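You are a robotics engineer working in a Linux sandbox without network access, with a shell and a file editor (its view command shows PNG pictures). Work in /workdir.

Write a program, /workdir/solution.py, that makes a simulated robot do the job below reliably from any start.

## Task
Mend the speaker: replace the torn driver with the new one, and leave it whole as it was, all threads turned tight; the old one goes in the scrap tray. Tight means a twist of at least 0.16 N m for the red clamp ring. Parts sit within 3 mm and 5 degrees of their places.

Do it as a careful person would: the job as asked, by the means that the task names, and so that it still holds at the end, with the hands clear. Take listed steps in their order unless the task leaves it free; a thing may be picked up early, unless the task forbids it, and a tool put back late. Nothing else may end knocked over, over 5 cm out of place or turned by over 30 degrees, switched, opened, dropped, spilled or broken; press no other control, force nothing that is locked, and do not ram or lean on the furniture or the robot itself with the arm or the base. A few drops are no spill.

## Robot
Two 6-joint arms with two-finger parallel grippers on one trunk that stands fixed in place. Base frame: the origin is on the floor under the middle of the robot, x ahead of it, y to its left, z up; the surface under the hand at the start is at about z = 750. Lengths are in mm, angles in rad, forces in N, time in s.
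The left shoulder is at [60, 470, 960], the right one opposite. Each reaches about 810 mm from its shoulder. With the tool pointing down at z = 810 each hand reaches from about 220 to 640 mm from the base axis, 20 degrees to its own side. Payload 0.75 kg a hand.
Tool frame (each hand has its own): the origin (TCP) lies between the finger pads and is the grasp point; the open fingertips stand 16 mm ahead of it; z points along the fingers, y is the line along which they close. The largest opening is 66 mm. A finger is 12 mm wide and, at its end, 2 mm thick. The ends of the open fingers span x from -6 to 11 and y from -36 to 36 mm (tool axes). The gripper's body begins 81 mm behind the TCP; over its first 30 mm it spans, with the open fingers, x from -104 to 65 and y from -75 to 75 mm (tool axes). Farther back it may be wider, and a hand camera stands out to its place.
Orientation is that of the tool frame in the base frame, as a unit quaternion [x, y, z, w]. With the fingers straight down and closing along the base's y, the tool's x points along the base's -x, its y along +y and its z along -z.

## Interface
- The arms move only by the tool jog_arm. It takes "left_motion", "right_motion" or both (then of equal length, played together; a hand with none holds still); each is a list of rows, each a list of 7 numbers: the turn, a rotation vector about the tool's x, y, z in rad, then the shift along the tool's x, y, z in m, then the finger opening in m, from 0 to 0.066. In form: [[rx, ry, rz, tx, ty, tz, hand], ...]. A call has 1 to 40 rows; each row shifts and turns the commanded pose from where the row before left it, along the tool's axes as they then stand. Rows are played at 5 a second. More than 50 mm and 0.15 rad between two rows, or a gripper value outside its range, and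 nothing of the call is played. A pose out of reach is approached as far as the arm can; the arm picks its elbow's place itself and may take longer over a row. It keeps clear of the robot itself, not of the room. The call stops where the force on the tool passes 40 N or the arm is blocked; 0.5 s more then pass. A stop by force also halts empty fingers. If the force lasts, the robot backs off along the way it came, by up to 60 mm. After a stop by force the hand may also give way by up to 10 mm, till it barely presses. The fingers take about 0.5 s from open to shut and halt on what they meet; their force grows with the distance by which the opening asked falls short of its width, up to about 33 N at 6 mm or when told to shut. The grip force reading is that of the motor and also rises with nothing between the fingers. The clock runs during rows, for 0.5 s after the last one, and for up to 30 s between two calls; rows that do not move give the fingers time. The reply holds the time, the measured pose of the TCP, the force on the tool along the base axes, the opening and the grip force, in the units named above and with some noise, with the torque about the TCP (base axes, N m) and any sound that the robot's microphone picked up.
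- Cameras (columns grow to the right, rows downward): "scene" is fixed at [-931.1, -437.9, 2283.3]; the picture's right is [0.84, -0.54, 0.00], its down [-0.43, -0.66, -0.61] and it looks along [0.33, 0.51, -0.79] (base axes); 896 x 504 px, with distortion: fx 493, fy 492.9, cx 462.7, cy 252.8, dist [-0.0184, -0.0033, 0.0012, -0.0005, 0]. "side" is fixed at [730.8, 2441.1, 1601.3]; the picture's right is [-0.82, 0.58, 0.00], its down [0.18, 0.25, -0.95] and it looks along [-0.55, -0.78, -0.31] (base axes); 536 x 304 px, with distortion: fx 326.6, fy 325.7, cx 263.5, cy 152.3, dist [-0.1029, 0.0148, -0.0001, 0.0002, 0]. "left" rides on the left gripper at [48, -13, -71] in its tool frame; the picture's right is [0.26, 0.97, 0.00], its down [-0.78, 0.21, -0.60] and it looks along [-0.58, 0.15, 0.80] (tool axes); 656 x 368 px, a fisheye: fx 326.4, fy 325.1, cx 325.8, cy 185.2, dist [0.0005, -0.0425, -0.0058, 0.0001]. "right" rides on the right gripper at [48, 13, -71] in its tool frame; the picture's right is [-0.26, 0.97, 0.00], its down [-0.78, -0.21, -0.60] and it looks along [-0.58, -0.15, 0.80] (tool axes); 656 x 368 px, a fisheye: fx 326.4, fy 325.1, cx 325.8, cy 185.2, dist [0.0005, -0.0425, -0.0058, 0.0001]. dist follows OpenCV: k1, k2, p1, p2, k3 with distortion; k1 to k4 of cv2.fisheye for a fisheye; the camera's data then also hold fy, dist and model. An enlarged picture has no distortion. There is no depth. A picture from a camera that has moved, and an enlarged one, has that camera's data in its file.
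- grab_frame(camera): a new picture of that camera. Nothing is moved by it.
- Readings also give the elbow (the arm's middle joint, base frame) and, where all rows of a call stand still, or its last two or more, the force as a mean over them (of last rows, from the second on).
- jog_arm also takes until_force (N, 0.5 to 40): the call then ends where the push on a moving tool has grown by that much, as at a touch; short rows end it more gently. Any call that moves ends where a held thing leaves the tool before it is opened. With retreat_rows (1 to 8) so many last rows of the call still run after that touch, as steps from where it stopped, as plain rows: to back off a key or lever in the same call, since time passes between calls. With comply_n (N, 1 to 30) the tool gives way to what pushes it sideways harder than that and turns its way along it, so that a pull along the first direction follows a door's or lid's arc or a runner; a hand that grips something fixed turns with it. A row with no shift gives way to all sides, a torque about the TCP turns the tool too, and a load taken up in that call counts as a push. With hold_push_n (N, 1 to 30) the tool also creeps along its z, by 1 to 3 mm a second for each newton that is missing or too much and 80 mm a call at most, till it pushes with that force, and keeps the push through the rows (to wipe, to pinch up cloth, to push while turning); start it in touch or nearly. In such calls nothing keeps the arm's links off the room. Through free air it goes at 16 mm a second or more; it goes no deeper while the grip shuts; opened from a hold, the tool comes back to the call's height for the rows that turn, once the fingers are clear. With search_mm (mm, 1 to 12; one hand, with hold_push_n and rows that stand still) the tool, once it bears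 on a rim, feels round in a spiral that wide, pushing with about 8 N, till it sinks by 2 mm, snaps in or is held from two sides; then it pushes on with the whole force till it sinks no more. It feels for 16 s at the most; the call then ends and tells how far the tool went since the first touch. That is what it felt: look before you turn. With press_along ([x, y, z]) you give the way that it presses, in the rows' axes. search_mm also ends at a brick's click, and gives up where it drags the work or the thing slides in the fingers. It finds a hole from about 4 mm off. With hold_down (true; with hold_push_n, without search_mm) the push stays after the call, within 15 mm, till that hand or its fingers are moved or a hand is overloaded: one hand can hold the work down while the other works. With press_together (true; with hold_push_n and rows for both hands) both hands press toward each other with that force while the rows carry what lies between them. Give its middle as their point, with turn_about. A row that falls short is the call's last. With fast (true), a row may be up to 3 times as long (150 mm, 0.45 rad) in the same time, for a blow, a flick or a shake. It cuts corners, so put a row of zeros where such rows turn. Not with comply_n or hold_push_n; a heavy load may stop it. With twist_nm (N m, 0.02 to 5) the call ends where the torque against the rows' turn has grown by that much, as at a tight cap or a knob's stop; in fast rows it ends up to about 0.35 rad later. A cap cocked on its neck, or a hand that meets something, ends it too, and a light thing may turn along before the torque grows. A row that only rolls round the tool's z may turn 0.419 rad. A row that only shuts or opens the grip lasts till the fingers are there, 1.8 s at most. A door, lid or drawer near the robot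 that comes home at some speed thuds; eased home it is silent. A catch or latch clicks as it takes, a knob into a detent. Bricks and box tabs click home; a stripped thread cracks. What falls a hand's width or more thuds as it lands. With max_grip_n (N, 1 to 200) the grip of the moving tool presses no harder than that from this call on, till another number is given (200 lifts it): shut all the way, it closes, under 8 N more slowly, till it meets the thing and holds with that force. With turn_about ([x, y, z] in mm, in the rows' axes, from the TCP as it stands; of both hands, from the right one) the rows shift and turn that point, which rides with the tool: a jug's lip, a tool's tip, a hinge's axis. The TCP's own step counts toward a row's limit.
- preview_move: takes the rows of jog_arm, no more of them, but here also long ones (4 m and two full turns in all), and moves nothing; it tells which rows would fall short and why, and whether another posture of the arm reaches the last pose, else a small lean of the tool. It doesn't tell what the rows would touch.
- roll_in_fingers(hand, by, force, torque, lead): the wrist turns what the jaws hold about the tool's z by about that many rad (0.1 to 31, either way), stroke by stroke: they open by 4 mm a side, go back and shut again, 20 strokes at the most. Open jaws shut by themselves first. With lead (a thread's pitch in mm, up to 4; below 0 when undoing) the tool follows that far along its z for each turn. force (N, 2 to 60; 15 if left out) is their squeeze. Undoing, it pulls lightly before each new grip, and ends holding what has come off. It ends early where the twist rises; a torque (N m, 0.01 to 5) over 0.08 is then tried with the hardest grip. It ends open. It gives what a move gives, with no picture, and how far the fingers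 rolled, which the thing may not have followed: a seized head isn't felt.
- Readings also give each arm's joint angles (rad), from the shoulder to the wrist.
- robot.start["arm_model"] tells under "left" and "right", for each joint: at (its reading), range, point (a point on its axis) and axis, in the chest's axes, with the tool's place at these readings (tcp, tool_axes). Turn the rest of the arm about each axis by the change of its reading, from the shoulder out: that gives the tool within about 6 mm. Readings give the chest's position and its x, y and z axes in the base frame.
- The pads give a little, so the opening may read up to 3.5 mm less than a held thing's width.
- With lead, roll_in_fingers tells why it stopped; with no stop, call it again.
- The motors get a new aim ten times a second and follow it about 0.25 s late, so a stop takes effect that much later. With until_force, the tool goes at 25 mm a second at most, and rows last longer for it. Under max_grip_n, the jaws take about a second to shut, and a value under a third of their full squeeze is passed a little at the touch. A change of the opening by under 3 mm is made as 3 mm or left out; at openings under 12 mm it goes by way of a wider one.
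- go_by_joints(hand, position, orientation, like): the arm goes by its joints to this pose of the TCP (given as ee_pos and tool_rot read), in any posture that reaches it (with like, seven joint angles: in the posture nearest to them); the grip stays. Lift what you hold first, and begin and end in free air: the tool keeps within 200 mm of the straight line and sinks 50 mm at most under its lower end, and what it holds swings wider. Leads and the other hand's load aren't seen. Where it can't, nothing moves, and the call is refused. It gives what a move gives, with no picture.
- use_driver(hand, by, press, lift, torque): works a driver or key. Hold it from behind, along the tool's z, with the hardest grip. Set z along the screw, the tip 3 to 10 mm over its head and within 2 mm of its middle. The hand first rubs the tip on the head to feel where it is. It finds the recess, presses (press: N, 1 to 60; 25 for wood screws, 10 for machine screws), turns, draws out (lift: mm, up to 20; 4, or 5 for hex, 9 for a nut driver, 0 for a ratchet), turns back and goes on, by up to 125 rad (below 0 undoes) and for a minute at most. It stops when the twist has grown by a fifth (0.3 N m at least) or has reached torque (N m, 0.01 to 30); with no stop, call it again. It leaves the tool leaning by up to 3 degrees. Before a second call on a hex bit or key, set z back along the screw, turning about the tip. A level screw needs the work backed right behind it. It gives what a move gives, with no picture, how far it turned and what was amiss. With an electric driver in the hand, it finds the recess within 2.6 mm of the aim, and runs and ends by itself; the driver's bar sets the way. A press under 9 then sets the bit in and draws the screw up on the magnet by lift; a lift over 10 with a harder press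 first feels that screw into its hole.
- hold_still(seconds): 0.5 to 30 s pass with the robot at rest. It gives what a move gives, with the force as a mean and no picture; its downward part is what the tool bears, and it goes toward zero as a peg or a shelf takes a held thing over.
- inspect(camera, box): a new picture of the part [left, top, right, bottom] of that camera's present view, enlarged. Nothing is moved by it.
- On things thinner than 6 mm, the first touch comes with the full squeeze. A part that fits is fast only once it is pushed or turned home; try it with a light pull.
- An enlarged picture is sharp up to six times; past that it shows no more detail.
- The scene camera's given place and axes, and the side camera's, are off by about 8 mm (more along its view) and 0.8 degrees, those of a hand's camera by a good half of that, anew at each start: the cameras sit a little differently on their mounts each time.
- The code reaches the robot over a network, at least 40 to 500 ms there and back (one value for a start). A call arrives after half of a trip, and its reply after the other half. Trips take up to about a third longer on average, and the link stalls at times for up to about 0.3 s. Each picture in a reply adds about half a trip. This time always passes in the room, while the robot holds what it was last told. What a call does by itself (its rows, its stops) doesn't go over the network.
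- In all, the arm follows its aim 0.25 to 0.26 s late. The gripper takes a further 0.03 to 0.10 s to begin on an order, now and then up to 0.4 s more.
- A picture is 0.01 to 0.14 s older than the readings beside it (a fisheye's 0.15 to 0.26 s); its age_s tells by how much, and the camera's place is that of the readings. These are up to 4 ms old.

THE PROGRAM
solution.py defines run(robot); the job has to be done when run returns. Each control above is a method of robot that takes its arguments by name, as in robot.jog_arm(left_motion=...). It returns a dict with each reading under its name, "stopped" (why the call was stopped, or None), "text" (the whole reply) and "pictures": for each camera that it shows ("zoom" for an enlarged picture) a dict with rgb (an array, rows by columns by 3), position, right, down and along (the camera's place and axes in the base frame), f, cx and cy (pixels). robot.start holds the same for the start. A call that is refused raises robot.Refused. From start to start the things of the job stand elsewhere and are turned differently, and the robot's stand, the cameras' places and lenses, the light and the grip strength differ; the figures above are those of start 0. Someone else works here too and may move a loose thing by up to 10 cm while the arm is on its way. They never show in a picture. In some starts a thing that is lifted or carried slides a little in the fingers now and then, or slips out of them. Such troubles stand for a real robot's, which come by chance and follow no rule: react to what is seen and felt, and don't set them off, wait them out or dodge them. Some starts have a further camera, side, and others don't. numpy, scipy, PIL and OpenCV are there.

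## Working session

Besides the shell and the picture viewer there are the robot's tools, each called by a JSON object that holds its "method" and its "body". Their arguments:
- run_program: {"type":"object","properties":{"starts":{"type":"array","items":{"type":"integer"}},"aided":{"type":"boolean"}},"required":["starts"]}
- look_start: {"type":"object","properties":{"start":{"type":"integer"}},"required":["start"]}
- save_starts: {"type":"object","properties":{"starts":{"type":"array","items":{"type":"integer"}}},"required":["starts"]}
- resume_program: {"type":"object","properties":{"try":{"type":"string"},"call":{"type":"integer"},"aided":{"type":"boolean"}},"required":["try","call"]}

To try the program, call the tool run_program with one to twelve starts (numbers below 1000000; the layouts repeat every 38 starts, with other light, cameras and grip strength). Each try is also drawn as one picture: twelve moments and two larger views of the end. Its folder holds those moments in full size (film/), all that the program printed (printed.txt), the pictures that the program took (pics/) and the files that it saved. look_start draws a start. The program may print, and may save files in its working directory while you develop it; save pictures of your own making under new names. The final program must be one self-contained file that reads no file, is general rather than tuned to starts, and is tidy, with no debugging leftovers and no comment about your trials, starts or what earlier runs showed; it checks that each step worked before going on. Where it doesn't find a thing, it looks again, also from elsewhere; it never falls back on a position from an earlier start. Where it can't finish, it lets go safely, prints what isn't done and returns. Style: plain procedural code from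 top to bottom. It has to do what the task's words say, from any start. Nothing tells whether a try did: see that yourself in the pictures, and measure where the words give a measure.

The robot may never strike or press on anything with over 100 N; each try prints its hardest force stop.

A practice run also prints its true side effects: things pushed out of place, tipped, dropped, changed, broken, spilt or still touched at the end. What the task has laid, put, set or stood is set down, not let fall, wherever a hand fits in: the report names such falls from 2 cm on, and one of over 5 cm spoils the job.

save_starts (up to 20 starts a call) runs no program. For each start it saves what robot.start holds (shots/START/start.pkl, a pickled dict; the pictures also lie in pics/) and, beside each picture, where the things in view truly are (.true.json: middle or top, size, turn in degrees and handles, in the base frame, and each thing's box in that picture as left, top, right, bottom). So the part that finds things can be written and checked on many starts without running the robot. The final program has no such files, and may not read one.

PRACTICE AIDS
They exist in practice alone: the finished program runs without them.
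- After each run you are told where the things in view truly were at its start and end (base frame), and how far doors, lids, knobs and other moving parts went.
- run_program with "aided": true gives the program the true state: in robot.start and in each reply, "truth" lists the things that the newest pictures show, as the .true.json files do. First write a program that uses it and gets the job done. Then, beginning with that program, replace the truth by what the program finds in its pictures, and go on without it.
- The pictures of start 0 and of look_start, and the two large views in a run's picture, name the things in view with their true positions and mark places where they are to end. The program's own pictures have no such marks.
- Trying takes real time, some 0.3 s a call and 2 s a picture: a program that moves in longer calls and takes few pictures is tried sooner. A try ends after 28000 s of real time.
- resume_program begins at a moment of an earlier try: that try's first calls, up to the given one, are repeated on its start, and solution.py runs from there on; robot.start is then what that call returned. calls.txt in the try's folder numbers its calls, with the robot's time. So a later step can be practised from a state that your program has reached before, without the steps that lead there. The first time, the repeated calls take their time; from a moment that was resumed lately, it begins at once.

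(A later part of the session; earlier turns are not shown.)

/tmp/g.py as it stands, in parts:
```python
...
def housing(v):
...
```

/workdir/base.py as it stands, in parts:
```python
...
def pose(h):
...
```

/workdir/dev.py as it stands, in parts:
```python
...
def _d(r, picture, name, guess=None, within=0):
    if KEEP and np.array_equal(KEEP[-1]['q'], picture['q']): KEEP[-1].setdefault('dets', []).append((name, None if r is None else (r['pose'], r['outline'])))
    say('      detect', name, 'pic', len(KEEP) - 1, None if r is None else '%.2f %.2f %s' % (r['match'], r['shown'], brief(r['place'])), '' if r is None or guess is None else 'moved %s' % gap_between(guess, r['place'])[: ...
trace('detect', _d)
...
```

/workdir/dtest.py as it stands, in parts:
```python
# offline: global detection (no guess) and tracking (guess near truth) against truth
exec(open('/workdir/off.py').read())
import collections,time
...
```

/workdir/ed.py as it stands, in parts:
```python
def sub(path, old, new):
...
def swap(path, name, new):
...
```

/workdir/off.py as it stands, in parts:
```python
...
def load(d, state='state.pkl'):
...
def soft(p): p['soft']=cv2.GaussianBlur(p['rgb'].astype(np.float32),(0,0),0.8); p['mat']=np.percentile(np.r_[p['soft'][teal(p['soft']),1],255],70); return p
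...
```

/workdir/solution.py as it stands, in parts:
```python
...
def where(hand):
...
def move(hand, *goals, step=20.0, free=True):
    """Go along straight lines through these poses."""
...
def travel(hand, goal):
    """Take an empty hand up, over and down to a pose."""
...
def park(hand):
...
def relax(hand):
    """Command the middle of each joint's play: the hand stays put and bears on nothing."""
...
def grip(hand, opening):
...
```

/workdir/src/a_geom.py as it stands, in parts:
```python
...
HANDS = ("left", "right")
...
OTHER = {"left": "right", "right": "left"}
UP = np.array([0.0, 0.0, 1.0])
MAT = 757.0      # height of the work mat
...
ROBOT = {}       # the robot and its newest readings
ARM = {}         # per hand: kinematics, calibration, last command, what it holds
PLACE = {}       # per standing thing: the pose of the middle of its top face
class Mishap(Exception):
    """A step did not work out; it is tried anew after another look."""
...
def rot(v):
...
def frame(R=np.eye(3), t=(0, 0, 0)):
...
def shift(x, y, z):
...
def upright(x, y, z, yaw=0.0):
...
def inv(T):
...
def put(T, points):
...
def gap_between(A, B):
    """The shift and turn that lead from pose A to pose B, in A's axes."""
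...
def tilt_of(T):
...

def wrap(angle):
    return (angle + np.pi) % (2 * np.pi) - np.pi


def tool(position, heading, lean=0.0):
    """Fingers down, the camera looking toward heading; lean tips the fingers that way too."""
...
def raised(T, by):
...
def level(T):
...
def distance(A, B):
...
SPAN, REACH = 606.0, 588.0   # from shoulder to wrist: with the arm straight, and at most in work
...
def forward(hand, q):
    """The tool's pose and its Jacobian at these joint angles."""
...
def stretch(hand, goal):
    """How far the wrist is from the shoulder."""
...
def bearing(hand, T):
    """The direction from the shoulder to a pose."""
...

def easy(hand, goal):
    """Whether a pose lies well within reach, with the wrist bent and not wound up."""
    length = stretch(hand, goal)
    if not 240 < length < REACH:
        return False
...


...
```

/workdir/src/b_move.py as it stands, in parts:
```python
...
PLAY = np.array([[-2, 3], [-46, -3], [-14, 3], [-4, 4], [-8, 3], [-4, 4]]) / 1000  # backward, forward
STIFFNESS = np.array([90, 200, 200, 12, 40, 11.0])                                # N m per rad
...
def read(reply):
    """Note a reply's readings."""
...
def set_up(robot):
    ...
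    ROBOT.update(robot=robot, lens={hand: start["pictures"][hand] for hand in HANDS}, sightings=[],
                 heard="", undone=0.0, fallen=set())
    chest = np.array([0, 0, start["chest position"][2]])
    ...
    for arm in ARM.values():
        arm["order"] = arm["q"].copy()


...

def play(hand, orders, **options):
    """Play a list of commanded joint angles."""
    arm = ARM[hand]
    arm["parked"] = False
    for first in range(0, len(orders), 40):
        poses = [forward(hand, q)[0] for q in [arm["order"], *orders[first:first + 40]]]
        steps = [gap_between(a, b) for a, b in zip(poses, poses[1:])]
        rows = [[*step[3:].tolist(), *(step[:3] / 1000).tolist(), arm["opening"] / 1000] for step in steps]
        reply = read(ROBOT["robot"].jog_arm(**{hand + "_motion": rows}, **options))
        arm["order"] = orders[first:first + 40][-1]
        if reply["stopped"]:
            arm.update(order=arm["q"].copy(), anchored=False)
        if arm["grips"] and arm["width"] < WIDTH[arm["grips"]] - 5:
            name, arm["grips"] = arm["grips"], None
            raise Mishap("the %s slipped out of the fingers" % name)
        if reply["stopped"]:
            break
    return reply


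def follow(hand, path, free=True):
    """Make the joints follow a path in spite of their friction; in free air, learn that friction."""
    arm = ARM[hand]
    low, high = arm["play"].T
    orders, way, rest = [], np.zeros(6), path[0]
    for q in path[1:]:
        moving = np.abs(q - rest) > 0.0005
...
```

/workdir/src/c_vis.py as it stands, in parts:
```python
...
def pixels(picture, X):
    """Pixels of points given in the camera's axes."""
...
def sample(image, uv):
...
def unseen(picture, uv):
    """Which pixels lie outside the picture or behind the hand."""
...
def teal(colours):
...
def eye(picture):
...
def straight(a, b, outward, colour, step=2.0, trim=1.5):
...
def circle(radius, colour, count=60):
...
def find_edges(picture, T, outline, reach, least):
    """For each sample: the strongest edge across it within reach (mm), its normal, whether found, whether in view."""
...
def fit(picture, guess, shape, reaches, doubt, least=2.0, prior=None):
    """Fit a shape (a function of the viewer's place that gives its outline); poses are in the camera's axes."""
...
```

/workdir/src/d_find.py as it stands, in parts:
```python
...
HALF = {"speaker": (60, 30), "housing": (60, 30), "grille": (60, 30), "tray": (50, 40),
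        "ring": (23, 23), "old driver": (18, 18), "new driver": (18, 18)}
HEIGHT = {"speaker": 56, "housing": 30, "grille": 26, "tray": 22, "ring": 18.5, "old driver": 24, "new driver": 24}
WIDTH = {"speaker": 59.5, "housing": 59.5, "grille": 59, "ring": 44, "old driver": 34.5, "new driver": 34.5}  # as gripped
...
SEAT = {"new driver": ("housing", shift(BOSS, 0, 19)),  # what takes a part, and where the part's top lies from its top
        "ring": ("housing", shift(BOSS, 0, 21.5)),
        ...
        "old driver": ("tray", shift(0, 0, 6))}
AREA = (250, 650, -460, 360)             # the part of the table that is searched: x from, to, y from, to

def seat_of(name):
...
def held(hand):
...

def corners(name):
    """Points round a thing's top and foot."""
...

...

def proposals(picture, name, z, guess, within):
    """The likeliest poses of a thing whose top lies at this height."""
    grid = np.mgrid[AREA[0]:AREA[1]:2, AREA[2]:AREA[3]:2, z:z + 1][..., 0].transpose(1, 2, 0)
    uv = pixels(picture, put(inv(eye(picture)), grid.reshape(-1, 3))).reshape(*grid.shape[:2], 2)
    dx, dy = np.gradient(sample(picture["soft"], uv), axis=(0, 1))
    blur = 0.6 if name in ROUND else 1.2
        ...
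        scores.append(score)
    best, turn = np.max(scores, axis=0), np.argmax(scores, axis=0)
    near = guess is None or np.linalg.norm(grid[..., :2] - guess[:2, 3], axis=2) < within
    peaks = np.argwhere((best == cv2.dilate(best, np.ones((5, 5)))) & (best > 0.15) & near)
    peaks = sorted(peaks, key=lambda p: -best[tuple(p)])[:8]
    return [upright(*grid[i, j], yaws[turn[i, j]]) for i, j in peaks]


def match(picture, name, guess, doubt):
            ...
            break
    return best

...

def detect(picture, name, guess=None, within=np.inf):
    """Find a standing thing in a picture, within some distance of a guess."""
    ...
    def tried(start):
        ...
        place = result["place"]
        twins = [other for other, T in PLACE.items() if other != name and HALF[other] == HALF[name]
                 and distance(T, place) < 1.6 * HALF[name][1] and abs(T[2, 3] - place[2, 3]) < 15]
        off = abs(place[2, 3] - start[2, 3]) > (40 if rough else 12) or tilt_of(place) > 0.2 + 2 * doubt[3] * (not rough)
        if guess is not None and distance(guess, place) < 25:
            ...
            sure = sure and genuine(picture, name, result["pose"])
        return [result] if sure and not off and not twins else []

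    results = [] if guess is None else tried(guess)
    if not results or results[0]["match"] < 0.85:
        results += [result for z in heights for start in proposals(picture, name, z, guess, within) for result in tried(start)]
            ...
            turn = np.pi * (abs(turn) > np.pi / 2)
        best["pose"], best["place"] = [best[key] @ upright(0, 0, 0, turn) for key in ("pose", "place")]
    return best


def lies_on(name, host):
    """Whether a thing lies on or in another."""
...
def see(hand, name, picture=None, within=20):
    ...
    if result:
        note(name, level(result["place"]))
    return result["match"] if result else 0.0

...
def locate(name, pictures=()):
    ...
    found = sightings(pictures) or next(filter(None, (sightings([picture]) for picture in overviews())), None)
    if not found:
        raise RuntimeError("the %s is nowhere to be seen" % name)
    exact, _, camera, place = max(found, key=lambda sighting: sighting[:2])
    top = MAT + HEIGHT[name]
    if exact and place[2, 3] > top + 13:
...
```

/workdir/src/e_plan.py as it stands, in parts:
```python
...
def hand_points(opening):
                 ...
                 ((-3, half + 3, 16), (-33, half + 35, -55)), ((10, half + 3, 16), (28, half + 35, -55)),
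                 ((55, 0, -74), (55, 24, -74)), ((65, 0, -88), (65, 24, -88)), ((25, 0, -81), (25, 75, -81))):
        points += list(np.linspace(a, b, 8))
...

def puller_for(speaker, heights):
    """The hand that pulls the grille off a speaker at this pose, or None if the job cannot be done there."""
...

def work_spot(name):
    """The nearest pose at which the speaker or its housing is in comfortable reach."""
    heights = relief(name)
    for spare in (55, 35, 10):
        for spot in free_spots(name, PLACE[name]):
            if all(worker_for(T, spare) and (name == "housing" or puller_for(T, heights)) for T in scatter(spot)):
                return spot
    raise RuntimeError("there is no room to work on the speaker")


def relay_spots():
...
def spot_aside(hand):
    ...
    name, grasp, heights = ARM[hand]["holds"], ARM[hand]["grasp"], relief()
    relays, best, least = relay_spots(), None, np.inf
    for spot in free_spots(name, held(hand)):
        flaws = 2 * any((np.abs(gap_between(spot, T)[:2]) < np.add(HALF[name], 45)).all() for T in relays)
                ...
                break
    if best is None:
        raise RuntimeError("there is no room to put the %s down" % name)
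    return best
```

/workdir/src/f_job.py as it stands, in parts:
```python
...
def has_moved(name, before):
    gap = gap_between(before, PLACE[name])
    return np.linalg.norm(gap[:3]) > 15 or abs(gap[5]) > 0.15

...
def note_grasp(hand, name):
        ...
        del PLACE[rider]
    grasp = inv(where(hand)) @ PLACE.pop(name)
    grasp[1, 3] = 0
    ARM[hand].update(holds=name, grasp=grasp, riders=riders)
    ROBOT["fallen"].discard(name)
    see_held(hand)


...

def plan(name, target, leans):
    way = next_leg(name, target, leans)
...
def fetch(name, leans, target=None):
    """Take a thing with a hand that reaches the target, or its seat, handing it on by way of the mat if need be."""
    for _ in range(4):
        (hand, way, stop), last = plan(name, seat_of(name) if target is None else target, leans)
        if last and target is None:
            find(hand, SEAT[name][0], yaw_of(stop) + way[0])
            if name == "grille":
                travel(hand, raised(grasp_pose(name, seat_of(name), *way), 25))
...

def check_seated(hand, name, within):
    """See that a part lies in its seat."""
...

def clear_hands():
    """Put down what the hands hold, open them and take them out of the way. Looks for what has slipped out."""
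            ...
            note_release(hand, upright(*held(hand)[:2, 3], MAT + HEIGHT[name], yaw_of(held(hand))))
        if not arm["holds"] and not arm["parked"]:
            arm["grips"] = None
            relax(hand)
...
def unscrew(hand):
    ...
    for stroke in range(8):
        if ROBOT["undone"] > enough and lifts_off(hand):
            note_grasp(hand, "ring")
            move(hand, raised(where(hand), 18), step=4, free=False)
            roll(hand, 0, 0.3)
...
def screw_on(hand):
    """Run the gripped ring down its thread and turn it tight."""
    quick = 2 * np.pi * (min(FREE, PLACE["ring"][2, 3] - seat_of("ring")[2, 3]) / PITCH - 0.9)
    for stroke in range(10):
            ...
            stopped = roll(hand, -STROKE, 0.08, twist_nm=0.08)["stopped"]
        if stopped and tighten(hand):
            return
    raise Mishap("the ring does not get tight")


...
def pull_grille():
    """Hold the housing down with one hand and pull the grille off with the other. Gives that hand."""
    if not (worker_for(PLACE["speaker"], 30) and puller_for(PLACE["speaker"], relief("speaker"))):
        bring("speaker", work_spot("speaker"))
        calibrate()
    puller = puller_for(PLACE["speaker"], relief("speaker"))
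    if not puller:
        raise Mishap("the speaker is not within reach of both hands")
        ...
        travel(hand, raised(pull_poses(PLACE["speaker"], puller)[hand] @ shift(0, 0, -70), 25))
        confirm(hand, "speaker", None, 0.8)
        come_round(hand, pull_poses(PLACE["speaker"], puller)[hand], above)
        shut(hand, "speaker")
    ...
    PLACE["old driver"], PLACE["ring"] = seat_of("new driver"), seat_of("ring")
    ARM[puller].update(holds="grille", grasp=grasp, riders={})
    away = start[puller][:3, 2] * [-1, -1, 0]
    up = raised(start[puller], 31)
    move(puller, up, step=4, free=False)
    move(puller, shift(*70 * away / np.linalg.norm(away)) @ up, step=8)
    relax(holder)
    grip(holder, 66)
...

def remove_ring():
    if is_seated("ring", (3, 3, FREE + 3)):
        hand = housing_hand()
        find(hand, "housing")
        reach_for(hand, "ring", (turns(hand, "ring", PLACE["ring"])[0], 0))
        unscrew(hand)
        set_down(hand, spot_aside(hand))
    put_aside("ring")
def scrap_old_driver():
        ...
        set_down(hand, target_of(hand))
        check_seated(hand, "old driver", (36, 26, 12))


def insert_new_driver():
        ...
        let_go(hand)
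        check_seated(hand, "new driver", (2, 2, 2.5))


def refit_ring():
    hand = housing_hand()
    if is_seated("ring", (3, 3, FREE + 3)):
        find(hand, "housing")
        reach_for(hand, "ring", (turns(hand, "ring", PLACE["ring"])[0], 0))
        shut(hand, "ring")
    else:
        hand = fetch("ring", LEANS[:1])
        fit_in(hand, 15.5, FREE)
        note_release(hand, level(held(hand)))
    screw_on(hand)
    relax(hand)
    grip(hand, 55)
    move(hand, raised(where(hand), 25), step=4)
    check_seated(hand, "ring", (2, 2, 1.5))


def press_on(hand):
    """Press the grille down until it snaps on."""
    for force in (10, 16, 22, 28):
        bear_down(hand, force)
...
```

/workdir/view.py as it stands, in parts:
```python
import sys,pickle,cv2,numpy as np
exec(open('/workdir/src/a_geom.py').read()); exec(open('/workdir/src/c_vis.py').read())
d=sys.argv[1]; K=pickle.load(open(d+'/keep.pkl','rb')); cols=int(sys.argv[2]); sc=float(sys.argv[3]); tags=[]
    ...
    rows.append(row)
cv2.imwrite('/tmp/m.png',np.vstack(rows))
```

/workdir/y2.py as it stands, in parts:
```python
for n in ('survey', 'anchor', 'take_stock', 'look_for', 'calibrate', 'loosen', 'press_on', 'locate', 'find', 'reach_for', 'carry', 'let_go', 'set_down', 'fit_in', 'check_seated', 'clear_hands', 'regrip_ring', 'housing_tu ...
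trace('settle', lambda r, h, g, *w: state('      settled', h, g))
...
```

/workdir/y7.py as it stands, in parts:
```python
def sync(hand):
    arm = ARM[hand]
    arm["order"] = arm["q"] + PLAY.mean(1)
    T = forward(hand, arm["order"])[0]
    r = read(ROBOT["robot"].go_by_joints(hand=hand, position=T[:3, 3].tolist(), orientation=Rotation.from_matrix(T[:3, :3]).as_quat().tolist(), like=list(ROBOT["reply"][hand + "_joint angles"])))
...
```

```bash
cd /workdir && cp -r src old/src_ctx6 && cat > /tmp/e.py <<'E'
exec(open('/workdir/ed.py').read())
swap('b_move.py','play','''
def play(hand, orders, **options):
    """Play a list of commanded joint angles."""
    arm, todo = ARM[hand], [ARM[hand]["order"]]
    arm["parked"] = False
    for order in orders:
        step = gap_between(forward(hand, todo[-1])[0], forward(hand, order)[0])
        turn = 0.4 if (order[:5] == todo[-1][:5]).all() else 0.14
        count = int(max(np.linalg.norm(step[:3]) / 45, np.linalg.norm(step[3:]) / turn)) + 1
        todo += list(np.linspace(todo[-1], order, count + 1)[1:])
    for first in range(0, len(todo) - 1, 40):
        poses = [forward(hand, order)[0] for order in todo[first:first + 41]]
        steps = [gap_between(a, b) for a, b in zip(poses, poses[1:])]
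        rows = [[*step[3:].tolist(), *(step[:3] / 1000).tolist(), arm["opening"] / 1000] for step in steps]
        reply = read(ROBOT["robot"].jog_arm(**{hand + "_motion": rows}, **options))
        arm["order"] = todo[first + len(rows)]
        if reply["stopped"]:   # the command is then the pose of the stop, with the arm's sag made up for
            arm.update(order=arm["q"] + arm["play"].mean(1), anchored=False)
            arm["order"][5] -= forward(hand, arm["q"])[1][3:, 5] @ reply[hand + "_torque"] / STIFFNESS[5]
        if arm["grips"] and arm["width"] < WIDTH[arm["grips"]] - 5:
            name, arm["grips"] = arm["grips"], None
            raise Mishap("the %s slipped out of the fingers" % name)
        if reply["stopped"]:
            break
    return reply
''')
sub('b_move.py','''        arm["order"] = arm["q"].copy()
''','''        arm["order"] = arm["q"] + PLAY.mean(1)
''')
sub('b_move.py','heard="", undone=0.0, fallen=set())','heard="", threaded=True, undone=0.0, fallen=set())')
sub('a_geom.py','''def easy(hand, goal):
    """Whether a pose lies well within reach, with the wrist bent and not wound up."""
    length = stretch(hand, goal)
    if not 240 < length < REACH:''','''def easy(hand, goal):
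    """Whether a pose lies well within reach, with the wrist bent and not wound up."""
    length = stretch(hand, goal)
    if not 240 < length < REACH:''')

# ---- lying drivers
sub('d_find.py','''AREA = (250''','''LYING = 1.19                             # the tilt of a driver that lies on its side
AREA = (250''')
sub('d_find.py','''def corners(name):''','''def side_outline(viewer):
    """The edges of a driver as they show from any side: those of its flange and of its magnet."""
    parts = [circle(15.9, (0.33, 0.33, 0.33))] if viewer[2] > 0.3 * np.linalg.norm(viewer) else []
    drums = ((18, 0, -9.5), (12.2, -9.5, -24))
    for (radius, top, foot), (other, *span) in (drums, drums[::-1]):
        edges = []
        for z, cap in ((top, 1), (foot, -1)):
            rim = circle(radius, (-1, 0, 0), int(3 * radius))
            rim[:, 2] = z
            rim = rim[(((viewer - rim[:, :3]) * rim[:, 6:9]).sum(1) > 0) != (cap * (viewer[2] - z) > 0)]
            rim[:, 8] = cap
            edges.append(rim)
        for side in (1, -1):
            angle = np.arctan2(viewer[1], viewer[0]) + side * np.arccos(min(1, radius / np.hypot(*viewer[:2])))
            out = np.array([np.cos(angle), np.sin(angle), 0])
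            edges.append(straight(radius * out + top * UP, radius * out + foot * UP, out, (-1, 0, 0), 1.5))
        edges = np.vstack(edges)
        rays = (viewer - edges[:, :3]) / (viewer[2] - edges[:, 2:3])
        passes = [np.hypot(*(edges[:, :2] + (z - edges[:, 2:3]) * rays[:, :2]).T) for z in np.linspace(*span, 7)]
        parts.append(edges[np.min(passes, axis=0) > other + 1])
    return np.vstack(parts)


def corners(name):''')
sub('d_find.py','''def proposals(picture, name, z, guess, within):
    """The likeliest poses of a thing whose top lies at this height."""
    grid = np.mgrid[AREA[0]:AREA[1]:2, AREA[2]:AREA[3]:2, z:z + 1][..., 0].transpose(1, 2, 0)
    uv = pixels(picture, put(inv(eye(picture)), grid.reshape(-1, 3))).reshape(*grid.shape[:2], 2)
''','''def plan_view(picture, z):
    """A grid of points at this height over the table, and their pixels."""
    grid = np.mgrid[AREA[0]:AREA[1]:2, AREA[2]:AREA[3]:2, z:z + 1][..., 0].transpose(1, 2, 0)
    return grid, pixels(picture, put(inv(eye(picture)), grid.reshape(-1, 3))).reshape(*grid.shape[:2], 2)


def peaks(score, grid, guess, within):
    """The cells at which a score peaks near a guess, the best first."""
    near = guess is None or np.linalg.norm(grid[..., :2] - guess[:2, 3], axis=2) < within
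    cells = np.argwhere((score == cv2.dilate(score, np.ones((5, 5)))) & (score > 0.15) & near)
    return sorted(map(tuple, cells), key=lambda cell: -score[cell])


def proposals(picture, name, z, guess, within):
    """The likeliest poses of a thing whose top lies at this height."""
    grid, uv = plan_view(picture, z)
''')
sub('d_find.py','''    best, turn = np.max(scores, axis=0), np.argmax(scores, axis=0)
    near = guess is None or np.linalg.norm(grid[..., :2] - guess[:2, 3], axis=2) < within
    peaks = np.argwhere((best == cv2.dilate(best, np.ones((5, 5)))) & (best > 0.15) & near)
    peaks = sorted(peaks, key=lambda p: -best[tuple(p)])[:8]
    return [upright(*grid[i, j], yaws[turn[i, j]]) for i, j in peaks]
''','''    turn = np.argmax(scores, axis=0)
    return [upright(*grid[cell], yaws[turn[cell]]) for cell in peaks(np.max(scores, axis=0), grid, guess, within)[:8]]
''')
sub('d_find.py','''def detect(picture, name, guess=None, within=np.inf):''','''def taken_by_twin(name, T):
    """Whether the like of a thing is known to be at this pose."""
    return any(other != name and HALF[other] == HALF[name] and distance(place, T) < 1.6 * HALF[name][1]
               and abs(place[2, 3] - T[2, 3]) < 15 for other, place in PLACE.items())


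def detect_lying(picture, name, guess, within):
    """Find a driver that lies on its side, on the mat or on the housing."""
    camera, results = eye(picture), []
    for floor in (MAT, MAT + HEIGHT["housing"]):
        grid, uv = plan_view(picture, floor + 17)
        red, green, _ = np.moveaxis(sample(picture["soft"], uv), -1, 0)
        pale = np.float32((red > 0.5 * picture["mat"]) & (np.abs(green - red) < 0.35 * red) & ~unseen(picture, uv))
        blobs = peaks(cv2.GaussianBlur(pale, (0, 0), 4) - cv2.GaussianBlur(pale, (0, 0), 12), grid, guess, within)
        for cell, heading in product(blobs[:4], np.arange(12) * np.pi / 6):
            start = upright(*grid[cell], heading) @ frame(rot([0, LYING, 0])) @ shift(0, 0, 8.5)
            if floor == MAT or "housing" in PLACE and distance(PLACE["housing"], start) < 70:
                result = fit(picture, inv(camera) @ start, side_outline, (6, 4, 2, 1), [3, 10, 10, 0.5, 0.1, 1e-4], 2.5)
                result["place"] = camera @ result["pose"]
                if result["match"] > 0.7 and result["shown"] > 0.8 and tilt_of(result["place"]) > 0.75:
                    results += [] if taken_by_twin(name, result["place"]) else [result]
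    return max(results, key=lambda result: result["match"], default=None)


def detect(picture, name, guess=None, within=np.inf):''')
sub('d_find.py','''        twins = [other for other, T in PLACE.items() if other != name and HALF[other] == HALF[name]
                 and distance(T, place) < 1.6 * HALF[name][1] and abs(T[2, 3] - place[2, 3]) < 15]
''','')
sub('d_find.py','return [result] if sure and not off and not twins else []','return [result] if sure and not off and not taken_by_twin(name, place) else []')
E
python3 /tmp/e.py && cat > /tmp/t4.py <<'E'
exec(open('/workdir/off.py').read())
import time
R,K=load('runs/031_start7')
for i,p in enumerate(K[64:],64):
    soft(p); t=time.time()
    r=detect_lying(p,'new driver',PLACE['new driver'],np.inf)
    print(i,'%.1fs'%(time.time()-t),None if r is None else (r['match'],r['shown'],put(r['place'],[0,0,-12]),np.degrees([tilt_of(r['place']),np.arctan2(r['place'][1,2],r['place'][0,2])])))
E
timeout 500 python3 /tmp/t4.py
```

```text
64 1.1s (np.float64(0.9007633587786259), np.float64(1.0), array([350.36,  15.56, 772.82]), array([ 65.85, 160.81]))
65 2.0s None
66 1.9s None
67 1.4s None
68 1.7s None
69 2.2s None
70 2.6s None
71 2.5s None
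72 1.5s None
73 1.8s None
74 1.3s None
75 1.7s None
76 1.8s None
77 1.7s None
78 1.2s None
79 1.3s None
80 2.0s None
81 1.5s None
82 2.3s None
```

```bash
cd /workdir && cat > /tmp/t4.py <<'E'
exec(open('/workdir/off.py').read())
import time
R,K=load('runs/031_start7')
T0=detect_lying(soft(K[64]),'new driver',PLACE['new driver'],np.inf)['place']
for i in (64,65,66,69,71,73,74,76):
    picture=p=soft(K[i]); camera=eye(p)
    grid, uv = plan_view(picture, MAT + 17)
    red, green, _ = np.moveaxis(sample(picture["soft"], uv), -1, 0)
    pale = np.float32((red > 0.5 * picture["mat"]) & (np.abs(green - red) < 0.35 * red) & ~unseen(picture, uv))
    sc=cv2.GaussianBlur(pale, (0, 0), 4) - cv2.GaussianBlur(pale, (0, 0), 12)
    blobs = peaks(sc, grid, None, 0)
    rank=[(k,round(sc[c],2),grid[c][:2]) for k,c in enumerate(blobs) if np.linalg.norm(grid[c][:2]-[351,15])<25]
    r = fit(picture, inv(camera) @ T0, side_outline, (6, 4, 2, 1), [3, 10, 10, 0.5, 0.1, 1e-4], 2.5)
    P=camera@r['pose']
    print(i,len(blobs),rank,'%.2f %.2f'%(r['match'],r['shown']),put(P,[0,0,-12]),np.degrees([tilt_of(P),np.arctan2(P[1,2],P[0,2])]), 'mat',p['mat'])
    t=time.time(); r=detect_lying(p,'new driver',PLACE['new driver'],130)
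    print('      ','%.1fs'%(time.time()-t),None if r is None else (round(r['match'],2),put(r['place'],[0,0,-12]),np.degrees([tilt_of(r['place']),np.arctan2(r['place'][1,2],r['place'][0,2])])))
E
timeout 500 python3 /tmp/t4.py
```

```text
64 20 [(0, np.float32(0.49), array([354.,  14.]))] 0.96 1.00 [350.23  15.52 772.58] [ 65.2  160.61] mat 151.6207
       2.3s (np.float64(0.9), array([350.36,  15.56, 772.82]), array([ 65.85, 160.81]))
65 24 [(0, np.float32(0.55), array([352.,  12.]))] 0.59 1.00 [350.07  14.56 771.87] [ 62.93 157.95] mat 141.74492
       2.4s None
66 25 [(0, np.float32(0.56), array([352.,  12.]))] 0.69 1.00 [349.66  13.49 770.91] [ 63.76 158.74] mat 147.0568
       2.9s None
69 31 [(0, np.float32(0.62), array([350.,  20.]))] 0.70 1.00 [350.08  16.38 773.16] [ 72.59 156.6 ] mat 123.31716
       2.3s None
71 25 [(1, np.float32(0.5), array([354.,  12.]))] 0.79 1.00 [350.91  14.   770.1 ] [ 64.58 160.19] mat 144.0173
       3.0s None
73 12 [(0, np.float32(0.46), array([358.,   8.]))] 0.63 1.00 [351.71  11.57 770.42] [ 65.26 156.72] mat 139.62955
       0.8s None
74 27 [(1, np.float32(0.56), array([354.,  18.]))] 0.77 1.00 [350.62  17.35 770.4 ] [ 65.05 161.61] mat 127.43486
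       2.9s None
76 15 [(0, np.float32(0.55), array([356.,  22.]))] 0.89 0.57 [349.79  22.42 773.11] [ 63.82 165.31] mat 119.16834
       2.0s None
```

```bash
cd /workdir && cat > /tmp/t5.py <<'E'
exec(open('/workdir/off.py').read())
R,K=load('runs/031_start7')
T0=detect_lying(soft(K[64]),'new driver',PLACE['new driver'],np.inf)['place']
ims=[]
for i in (64,65,66,69,71,74):
    p=soft(K[i]); camera=eye(p)
    r = fit(p, inv(camera) @ T0, side_outline, (6, 4, 2, 1), [3, 10, 10, 0.5, 0.1, 1e-4], 2.5)
    X=put(r['pose'],[[0,0,-10]]); uv=pixels(p,X)[0]; s=200/(28*p['f']/np.linalg.norm(X))
    M=np.array([[s,0,200-uv[0]*s],[0,s,200-uv[1]*s]])
    im=cv2.warpAffine(p['rgb'][:,:,::-1].copy(),M,(400,400),flags=cv2.INTER_CUBIC)
    e,n,f,v=find_edges(p,r['pose'],r['outline'],1,2.5)
    for u,k,ee in zip(pixels(p,put(r['pose'],r['outline'][:,:3])),f,e):
        ok=k and np.linalg.norm(u-ee)<1
        cv2.circle(im,tuple(int(a) for a in (u-uv)*s+200),2,(0,255,0) if ok else (0,0,255),-1)
    ims.append(im)
cv2.imwrite('/tmp/m.png',np.vstack([np.hstack(ims[:3]),np.hstack(ims[3:])]))
E
timeout 500 python3 /tmp/t5.py
```

```text
(no output)
```

View /tmp/m.png

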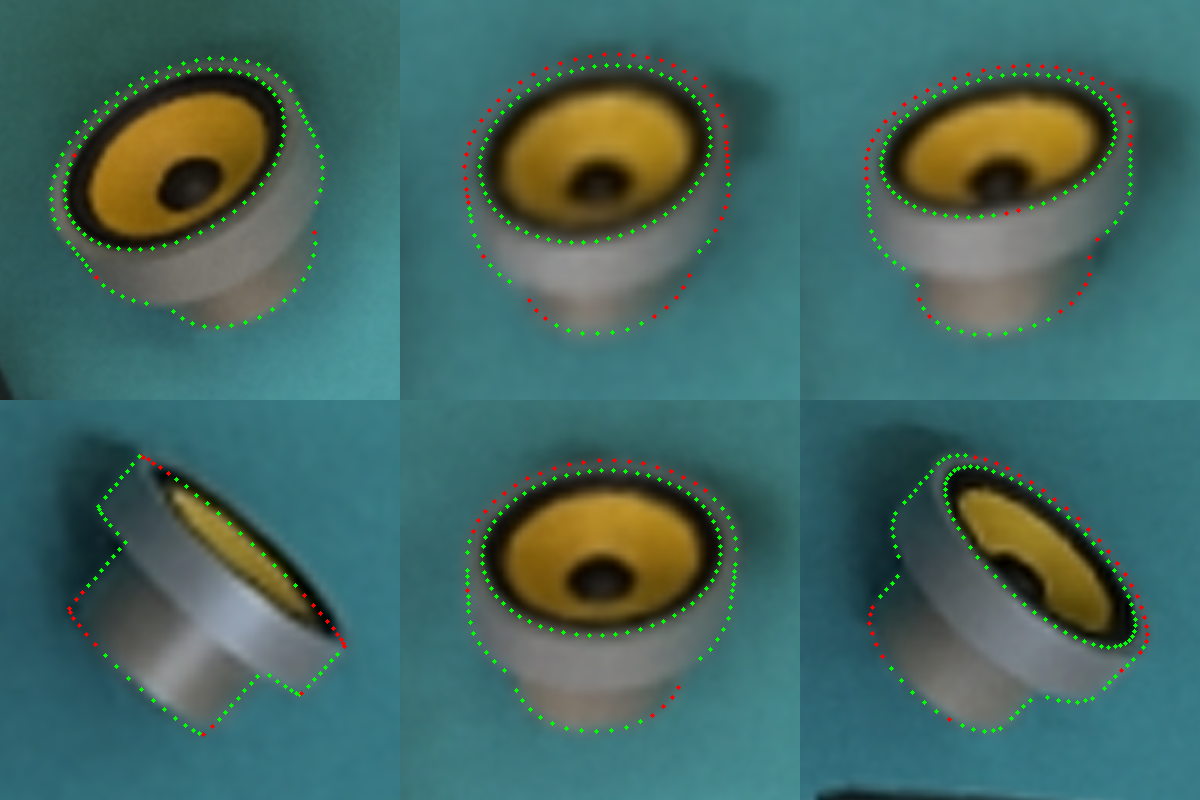

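```bash
cd /workdir && sed -i 's/rim = circle(radius, (-1, 0, 0), int(3 \* radius))/rim = circle(radius, (-1, 0.7, 0), int(3 * radius))/; s/out, (-1, 0, 0), 1.5))/out, (-1, 0.7, 0), 1.5))/; s/\[3, 10, 10, 0.5, 0.1, 1e-4\], 2.5)/[3, 10, 10, 0.5, 0.1, 1e-4], 1.5)/' src/d_find.py && sed -i 's/1e-4\], 2.5)/1e-4], 1.5)/' /tmp/t4.py && timeout 500 python3 /tmp/t4.py; cat > /tmp/t6.py <<'E'
exec(open('/workdir/off.py').read())
R,K=load('runs/031_start10')
PLACE.clear()
for i in range(0,len(K),4):
    p=soft(K[i]); r=detect_lying(p,'new driver',None,0)
    if r: print(i,round(r['match'],2),put(r['place'],[0,0,-12]),np.degrees(tilt_of(r['place'])),[(n,t['centre']) for n,t in p['truth'].items() if 'driver' in n])
E
timeout 500 python3 /tmp/t6.py
```

```text
64 20 [(0, np.float32(0.49), array([354.,  14.]))] 1.00 1.00 [350.36  15.42 772.43] [ 65.46 160.61] mat 151.6207
       2.1s (np.float64(0.98), array([350.33,  15.46, 772.62]), array([ 65.6 , 160.61]))
65 24 [(0, np.float32(0.55), array([352.,  12.]))] 0.70 1.00 [350.19  14.2  771.26] [ 62.75 157.81] mat 141.74492
       2.6s (np.float64(0.72), array([350.01,  14.56, 771.97]), array([ 62.97, 157.76]))
66 25 [(0, np.float32(0.56), array([352.,  12.]))] 0.72 1.00 [349.69  12.96 769.94] [ 63.55 158.74] mat 147.0568
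       2.9s None
69 31 [(0, np.float32(0.62), array([350.,  20.]))] 0.66 1.00 [349.73  16.47 773.48] [ 70.97 156.05] mat 123.31716
       3.0s None
71 25 [(1, np.float32(0.5), array([354.,  12.]))] 0.92 1.00 [350.72  14.01 770.23] [ 64.22 159.86] mat 144.0173
       2.8s None
73 12 [(0, np.float32(0.46), array([358.,   8.]))] 0.66 1.00 [351.88  11.11 769.91] [ 64.92 156.76] mat 139.62955
       1.1s None
74 27 [(1, np.float32(0.56), array([354.,  18.]))] 0.81 1.00 [350.59  17.43 770.25] [ 64.86 161.49] mat 127.43486
       2.8s None
76 15 [(0, np.float32(0.55), array([356.,  22.]))] 0.52 0.60 [349.89  21.09 774.16] [ 65.13 161.36] mat 119.16834
       1.9s None
```

```bash
cd /workdir && cat > /tmp/t7.py <<'E'
exec(open('/workdir/off.py').read())
R,K=load('runs/031_start7')
for i in (64,65,66,69,71,73,74):
    picture=p=soft(K[i]); camera=eye(p)
    grid, uv = plan_view(picture, MAT + 17)
    red, green, _ = np.moveaxis(sample(picture["soft"], uv), -1, 0)
    out=[]
    for kind in (0,1):
      pale = np.float32((red > 0.5 * picture["mat"]) & (np.abs(green - red) < 0.35 * red) & ~unseen(picture, uv)) if kind==0 else np.float32(~teal(sample(picture["soft"], uv)) & ~unseen(picture, uv))
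      sc=cv2.GaussianBlur(pale, (0, 0), 5) - cv2.GaussianBlur(pale, (0, 0), 12)
      cell = peaks(sc, grid, PLACE['new driver'], 40)[0]
      for reaches in ((6,4,2,1),(3,2,1.5,1)):
        best=[]
        for heading in np.arange(18)*np.pi/9:
            start = upright(*grid[cell], heading) @ frame(rot([0, LYING, 0])) @ shift(0, 0, 8.5)
            r = fit(picture, inv(camera) @ start, side_outline, reaches, [3, 10, 10, 0.5, 0.1, 1e-4], 1.5)
            P=camera@r['pose']; best.append((r['match'],np.degrees(np.arctan2(P[1,2],P[0,2]))))
        b=max(best); wrong=max([m for m,h in best if abs(h-159)>15])
        out.append('%.2f h%.0f n%d wr%.2f'%(*b,sum(m>b[0]-0.05 and abs(h-159)<15 for m,h in best),wrong))
      out.append(str(grid[cell][:2]))
    print(i,out)
E
timeout 500 python3 /tmp/t7.py
```

```text
64 ['0.99 h161 n2 wr0.31', '0.28 h141 n0 wr0.28', '[352.  14.]', '0.99 h161 n3 wr0.38', '0.98 h160 n3 wr0.38', '[348.  16.]']
65 ['0.72 h157 n4 wr0.47', '0.71 h158 n2 wr0.45', '[350.  14.]', '0.72 h157 n4 wr0.46', '0.72 h157 n4 wr0.42', '[346.  16.]']
66 ['0.74 h159 n3 wr0.52', '0.46 h166 n2 wr0.44', '[350.  14.]', '0.73 h159 n3 wr0.40', '0.73 h159 n2 wr0.37', '[348.  16.]']
69 ['0.68 h157 n1 wr0.44', '0.66 h157 n1 wr0.41', '[350.  20.]', '0.71 h157 n3 wr0.40', '0.71 h157 n3 wr0.41', '[348.  18.]']
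71 ['0.90 h160 n3 wr0.36', '0.89 h159 n2 wr0.36', '[350.  14.]', '0.91 h159 n4 wr0.43', '0.95 h159 n3 wr0.42', '[346.  16.]']
73 ['0.52 h-27 n0 wr0.52', '0.36 h27 n0 wr0.36', '[354.  10.]', '0.66 h157 n4 wr0.53', '0.67 h157 n4 wr0.49', '[348.  14.]']
74 ['0.81 h161 n2 wr0.32', '0.35 h161 n1 wr0.31', '[352.  18.]', '0.83 h162 n2 wr0.38', '0.82 h162 n2 wr0.39', '[348.  18.]']
```

```bash
cd /workdir && cat > /tmp/e.py <<'E'
exec(open('/workdir/ed.py').read())
swap('d_find.py','detect_lying','''
def detect_lying(picture, name, guess, within):
    """Find a driver that lies on its side, on the mat or on the housing."""
    camera, results = eye(picture), []
    for floor in (MAT, MAT + HEIGHT["housing"]):
        grid, uv = plan_view(picture, floor + 17)
        colours = sample(picture["soft"], uv)
        pale = np.clip(2 * colours[..., 0] / picture["mat"] - 0.6, 0, 1) * ~teal(colours) * ~unseen(picture, uv)
        blobs = peaks(cv2.GaussianBlur(pale, (0, 0), 5) - cv2.GaussianBlur(pale, (0, 0), 12), grid, guess, within)
        for cell, heading in product(blobs[:4], np.arange(18) * np.pi / 9):
            start = upright(*grid[cell], heading) @ frame(rot([0, LYING, 0])) @ shift(0, 0, 10)
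            if floor == MAT or "housing" in PLACE and distance(PLACE["housing"], start) < 70:
                result = fit(picture, inv(camera) @ start, side_outline, (6, 4, 2, 1), [3, 10, 10, 0.5, 0.1, 1e-4], 1.5)
                result["place"] = camera @ result["pose"]
                if result["match"] > 0.65 and result["shown"] > 0.8 and lies(result["place"]):
                    results += [] if taken_by_twin(name, result["place"]) else [result]
    return max(results, key=lambda result: result["match"], default=None)
''')
sub('a_geom.py','''def wrap(angle):''','''def lies(T):
    return tilt_of(T) > 0.75


def wrap(angle):''')
sub('d_find.py','''        best["pose"], best["place"] = [best[key] @ upright(0, 0, 0, turn) for key in ("pose", "place")]
    return best
''','''        best["pose"], best["place"] = [best[key] @ upright(0, 0, 0, turn) for key in ("pose", "place")]
    if not best and name in ROBOT["fallen"] and "driver" in name:
        return detect_lying(picture, name, guess, within)
    return best
''')
sub('d_find.py','''    results = [] if guess is None else tried(guess)
''','''    results = [] if guess is None or lies(guess) else tried(guess)
''')
sub('d_find.py','''        note(name, level(result["place"]))
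''','''        note(name, result["place"] if lies(result["place"]) else level(result["place"]))
''')
sub('d_find.py','''    if not found:
        raise RuntimeError("the %s is nowhere to be seen" % name)
    exact, _, camera, place = max(found, key=lambda sighting: sighting[:2])
''','''    if not found and name in ROBOT["fallen"]:
        raise RuntimeError("the %s is nowhere to be seen" % name)
    if not found:
        ROBOT["fallen"].add(name)
        return locate(name)
    exact, _, camera, place = max(found, key=lambda sighting: sighting[:2])
    if lies(place):
        return note(name, place)
''')

# planning
sub('e_plan.py','''((25, 0, -81), (25, 75, -81))):''','''((25, 0, -81), (25, 75, -81)),
                 ((-92, 0, -93), (-92, 21, -93)), ((-112, 0, -104), (-112, 21, -104))):''')
swap('e_plan.py','puller_for','''
def puller_for(speaker, heights, spare=0):
    """The hand that pulls the grille off a speaker at this pose, or None if the job cannot be done there."""
    worker = worker_for(speaker, spare + 10)
    for puller in (worker, OTHER[worker]) if worker else ():
        if all(workable(hand, T, 66, heights) and stretch(hand, T) < REACH - spare
               for hand, T in pull_poses(speaker, puller).items()):
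            return puller
    return None
''')
swap('e_plan.py','work_spot','''
def work_spot(name):
    """The nearest pose at which the speaker or its housing is in comfortable reach."""
    heights = relief(name)
    for spare in (45, 25, 0):
        for spot in free_spots(name, PLACE[name]):
            if all(worker_for(T, spare + 10) and (name == "housing" or puller_for(T, heights, spare)) for T in scatter(spot)):
                return spot
    raise RuntimeError("there is no room to work on the speaker")
''')
sub('e_plan.py','''    relays, best, least = relay_spots(), None, np.inf
''','''    relays, best, least = relay_spots(), ARM[hand]["source"], np.inf
''')
sub('e_plan.py','''    if best is None:
        raise RuntimeError("there is no room to put the %s down" % name)
    return best''','''    return best''')

# job
sub('f_job.py','''    return np.linalg.norm(gap[:3]) > 15 or abs(gap[5]) > 0.15''','''    return np.linalg.norm(gap[:3]) > 15 or np.linalg.norm(gap[3:]) > 0.15''')
sub('f_job.py','''    grasp = inv(where(hand)) @ PLACE.pop(name)
    grasp[1, 3] = 0
    ARM[hand].update(holds=name, grasp=grasp, riders=riders)
    ROBOT["fallen"].discard(name)
    see_held(hand)
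''','''    grasp = inv(where(hand)) @ PLACE[name]
    grasp[1, 3] = 0
    ARM[hand].update(holds=name, grasp=grasp, riders=riders, source=PLACE.pop(name))
    ROBOT["fallen"].discard(name)
    if not lies(held(hand)):
        see_held(hand)
''')
sub('f_job.py','''def plan(name, target, leans):''','''def stand_up(name):
    """Take a driver that lies on its side by its flange, tip the hand the other way and stand it on the mat."""
    def at_flange(T, heading, lean):
        return tool(put(T, [0, 0, -4.7]), heading, lean) @ shift(-4, 0, -11)

    def pick(turn, lean):
        T = PLACE[name]
        return at_flange(T, np.arctan2(T[1, 2], T[0, 2]) + turn, lean)

    def ways():
        for (turn, lean), hand in product(((0, -0.25), (np.pi, 0.65), (0, 0), (np.pi, 0.4)), HANDS):
            if workable(hand, pick(turn, lean), OPENING[name], heights):
                upright_lean = np.clip(lean + np.cos(turn) * tilt_of(PLACE[name]), -0.55, 0.95)
                for spot, swivel in product(free_spots(name, PLACE[name]), (0, 0.7, -0.7, 1.4, -1.4, 2.1, -2.1)):
                    end = at_flange(spot, bearing(hand, spot) + swivel, upright_lean)
                    if workable(hand, end, OPENING[name], heights):
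                        yield hand, turn, lean, end

    look_for(name)
    heights = relief(name)
    hand, turn, lean, end = next(ways(), [None] * 4) if lies(PLACE[name]) else [None] * 4
    if not hand:
        raise Mishap("no hand can take the %s as it lies" % name)
    park(OTHER[hand])
    ARM[hand]["opening"] = OPENING[name]
    travel(hand, pick(turn, lean) @ shift(0, 0, -60))
    confirm(hand, name, None, 0.7)
    come_round(hand, pick(turn, lean), 32)
    shut(hand, name)
    note_grasp(hand, name)
    travel(hand, raised(end, 12))
    move(hand, raised(end, -5), step=2.5, free=False)
    let_go(hand)
    take_stock(name)


def plan(name, target, leans):''')
sub('f_job.py','''    for _ in range(4):
        (hand, way, stop), last = plan(''','''    for _ in range(4):
        if lies(PLACE[name]):
            stand_up(name)
            continue
        (hand, way, stop), last = plan(''')
swap('f_job.py','check_seated','''
def looks_seated(hand, name, within):
    """See whether a part lies in its seat."""
    host = SEAT[name][0]
    for turn in (0, 0.6):
        if not look_at(hand, host, bearing(hand, PLACE[host]) + turn):
            locate(host)
        if see(hand, name) and is_seated(name, within):
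            return True
    locate(name)
    return False
''')
sub('f_job.py','''        check_seated(hand, "old driver", (36, 26, 12))
''','''        if not looks_seated(hand, "old driver", (36, 26, 12)):
            raise Mishap("the torn driver does not lie in the tray")
''')
sub('f_job.py','''        check_seated(hand, "new driver", (2, 2, 2.5))
''','''        if not looks_seated(hand, "new driver", (2, 2, 2.5)):
            raise Mishap("the new driver does not sit in the housing")
''')
sub('f_job.py','''def clear_hands():''','''def withdraw(hand):
    """Take the grille up off the housing and back, away from the other hand."""
    up = raised(where(hand), max(0, MAT + HEIGHT["speaker"] + 31 - held(hand)[2, 3]))
    away = up[:3, 2] * [-1, -1, 0]
    move(hand, up, step=4, free=False)
    move(hand, shift(*70 * away / np.linalg.norm(away)) @ up, step=8)


def clear_hands():''')
sub('f_job.py','''        if not arm["holds"] and not arm["parked"]:
''','''        if arm["holds"] == "grille" and ARM[OTHER[hand]]["grips"]:
            withdraw(hand)
        if not arm["holds"] and not arm["parked"]:
''')
sub('f_job.py','''        if ROBOT["undone"] > enough and lifts_off(hand):
''','''        if ROBOT["undone"] > enough and lifts_off(hand):
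            ROBOT["threaded"] = False
''')
sub('f_job.py','''    """Run the gripped ring down its thread and turn it tight."""
''','''    """Run the gripped ring down its thread. Tells whether it got tight."""
    ROBOT["threaded"] = True
''')
sub('f_job.py','''        if stopped and tighten(hand):
            return
    raise Mishap("the ring does not get tight")
''','''        if stopped and tighten(hand):
            return True
    return False
''')
sub('f_job.py','''    if not (worker_for(PLACE["speaker"], 30) and puller_for(PLACE["speaker"], relief("speaker"))):
        bring("speaker", work_spot("speaker"))
        calibrate()
    puller = puller_for(PLACE["speaker"], relief("speaker"))
''','''    puller = puller_for(PLACE["speaker"], relief("speaker"), 20)
    if not puller:
        bring("speaker", work_spot("speaker"))
        calibrate()
        puller = puller_for(PLACE["speaker"], relief("speaker"), 20) or puller_for(PLACE["speaker"], relief("speaker"))
''')
sub('f_job.py','''        confirm(hand, "speaker", None, 0.8)
        come_round(''','''        before = PLACE["speaker"]
        if hand == holder:
            confirm(hand, "speaker", None, 0.8)
        elif see(hand, "speaker", None, 5) < 0.8 or distance(before, PLACE["speaker"]) > 5:
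            PLACE["speaker"] = before
        come_round(''')
sub('f_job.py','''    ARM[puller].update(holds="grille", grasp=grasp, riders={})
    away = start[puller][:3, 2] * [-1, -1, 0]
    up = raised(start[puller], 31)
    move(puller, up, step=4, free=False)
    move(puller, shift(*70 * away / np.linalg.norm(away)) @ up, step=8)
''','''    ARM[puller].update(holds="grille", grips="grille", grasp=grasp, riders={}, source=seat_of("grille"))
    withdraw(puller)
''')
sub('f_job.py','''def remove_ring():
    if is_seated("ring", (3, 3, FREE + 3)):
        hand = housing_hand()
        find(hand, "housing")
        reach_for(hand, "ring", (turns(hand, "ring", PLACE["ring"])[0], 0))
        unscrew(hand)
''','''def ring_on_boss():
    return ROBOT["threaded"] or is_seated("ring", (3, 3, FREE + 3))


def reach_for_ring():
    """Bring a hand's open fingers round the ring on the boss. Gives that hand."""
    hand = housing_hand()
    find(hand, "housing")
    seat = seat_of("ring")
    PLACE["ring"] = raised(seat, np.clip(PLACE["ring"][2, 3] - seat[2, 3], 0, FREE))
    reach_for(hand, "ring", (turns(hand, "ring", PLACE["ring"])[0], 0))
    return hand


def remove_ring():
    if ring_on_boss():
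        hand = reach_for_ring()
        unscrew(hand)
''')
swap('f_job.py','refit_ring','''
def refit_ring():
    if ring_on_boss():
        hand = reach_for_ring()
        shut(hand, "ring")
    else:
        housing_hand()
        hand = fetch("ring", LEANS[:1])
        fit_in(hand, 15.5, FREE)
        note_release(hand, level(held(hand)))
    tight = screw_on(hand)
    relax(hand)
    grip(hand, 55)
    move(hand, raised(where(hand), 25), step=4)
    if not (looks_seated(hand, "ring", (2, 2, 1.5)) and tight):
        ROBOT["undone"] = 2 * np.pi * (PLACE["ring"][2, 3] - seat_of("ring")[2, 3]) / PITCH
        remove_ring()
        insert_new_driver()
        raise Mishap("the ring did not run down tight")
''')
E
python3 /tmp/e.py && sed -i "s/'check_seated'/'looks_seated', 'stand_up', 'withdraw'/" y2.py && ./build.sh y2.py && python3 -m pyflakes solution.py 2>/dev/null | head; timeout 300 python3 /tmp/t4.py | grep -v mat
```

```text
Traceback (most recent call last):
  File "/tmp/t4.py", line 4, in <module>
    T0=detect_lying(soft(K[64]),'new driver',PLACE['new driver'],np.inf)['place']
       ~~~~~~~~~~~~~~~~~~~~~~~~~~~~~~~~~~~~~~~~~~~~~~~~~~~~~~~~~~~~~~~~~^^^^^^^^^
TypeError: 'NoneType' object is not subscriptable
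```

```bash
cd /workdir && cat > /tmp/t8.py <<'E'
exec(open('/workdir/off.py').read())
R,K=load('runs/031_start7')
for i in (64,65,66,69,71,73,74):
    picture=p=soft(K[i]); camera=eye(p)
    grid, uv = plan_view(picture, MAT + 17)
    colours = sample(picture["soft"], uv)
    out=[]
    for a,b in ((2,0.6),(4,1.2),(5,1.25)):
        pale = np.clip(a * colours[..., 0] / picture["mat"] - b, 0, 1) * ~teal(colours) * ~unseen(picture, uv)
        sc=cv2.GaussianBlur(pale, (0, 0), 5) - cv2.GaussianBlur(pale, (0, 0), 12)
        out.append([(k,round(float(sc[c]),2),*grid[c][:2].tolist()) for k,c in enumerate(peaks(sc, grid, None,0)) if np.linalg.norm(grid[c][:2]-[351,15])<25])
    uv=pixels(p,put(inv(camera)@PLACE['housing'],[[0,25,0],[10,0,0],[45,0,0]]))[None]
    print(i,out, sample(p['soft'],uv)[0,:,0]/p['mat'])
E
timeout 500 python3 /tmp/t8.py
```

```text
64 [[(4, 0.36, 350.0, 14.0)], [(0, 0.43, 350.0, 14.0)], [(0, 0.46, 350.0, 14.0)]] [0.46 0.49 0.46]
65 [[(1, 0.4, 350.0, 14.0)], [(0, 0.48, 350.0, 14.0)], [(0, 0.52, 348.0, 16.0)]] [0.46 0.5  0.51]
66 [[(0, 0.43, 350.0, 14.0)], [(0, 0.49, 350.0, 14.0)], [(0, 0.51, 348.0, 14.0)]] [0.47 0.5  0.51]
69 [[(1, 0.45, 350.0, 20.0)], [(1, 0.49, 350.0, 20.0)], [(1, 0.5, 350.0, 18.0)]] [0.61 0.59 0.56]
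71 [[(0, 0.38, 350.0, 14.0)], [(0, 0.46, 350.0, 14.0)], [(0, 0.49, 348.0, 16.0)]] [0.47 0.51 0.52]
73 [[(0, 0.34, 354.0, 10.0)], [(0, 0.44, 352.0, 12.0)], [(0, 0.48, 350.0, 12.0)]] [0.45 0.48 0.48]
74 [[(1, 0.4, 352.0, 18.0)], [(0, 0.46, 352.0, 18.0)], [(0, 0.48, 350.0, 18.0)]] [0.63 0.64 0.59]
```

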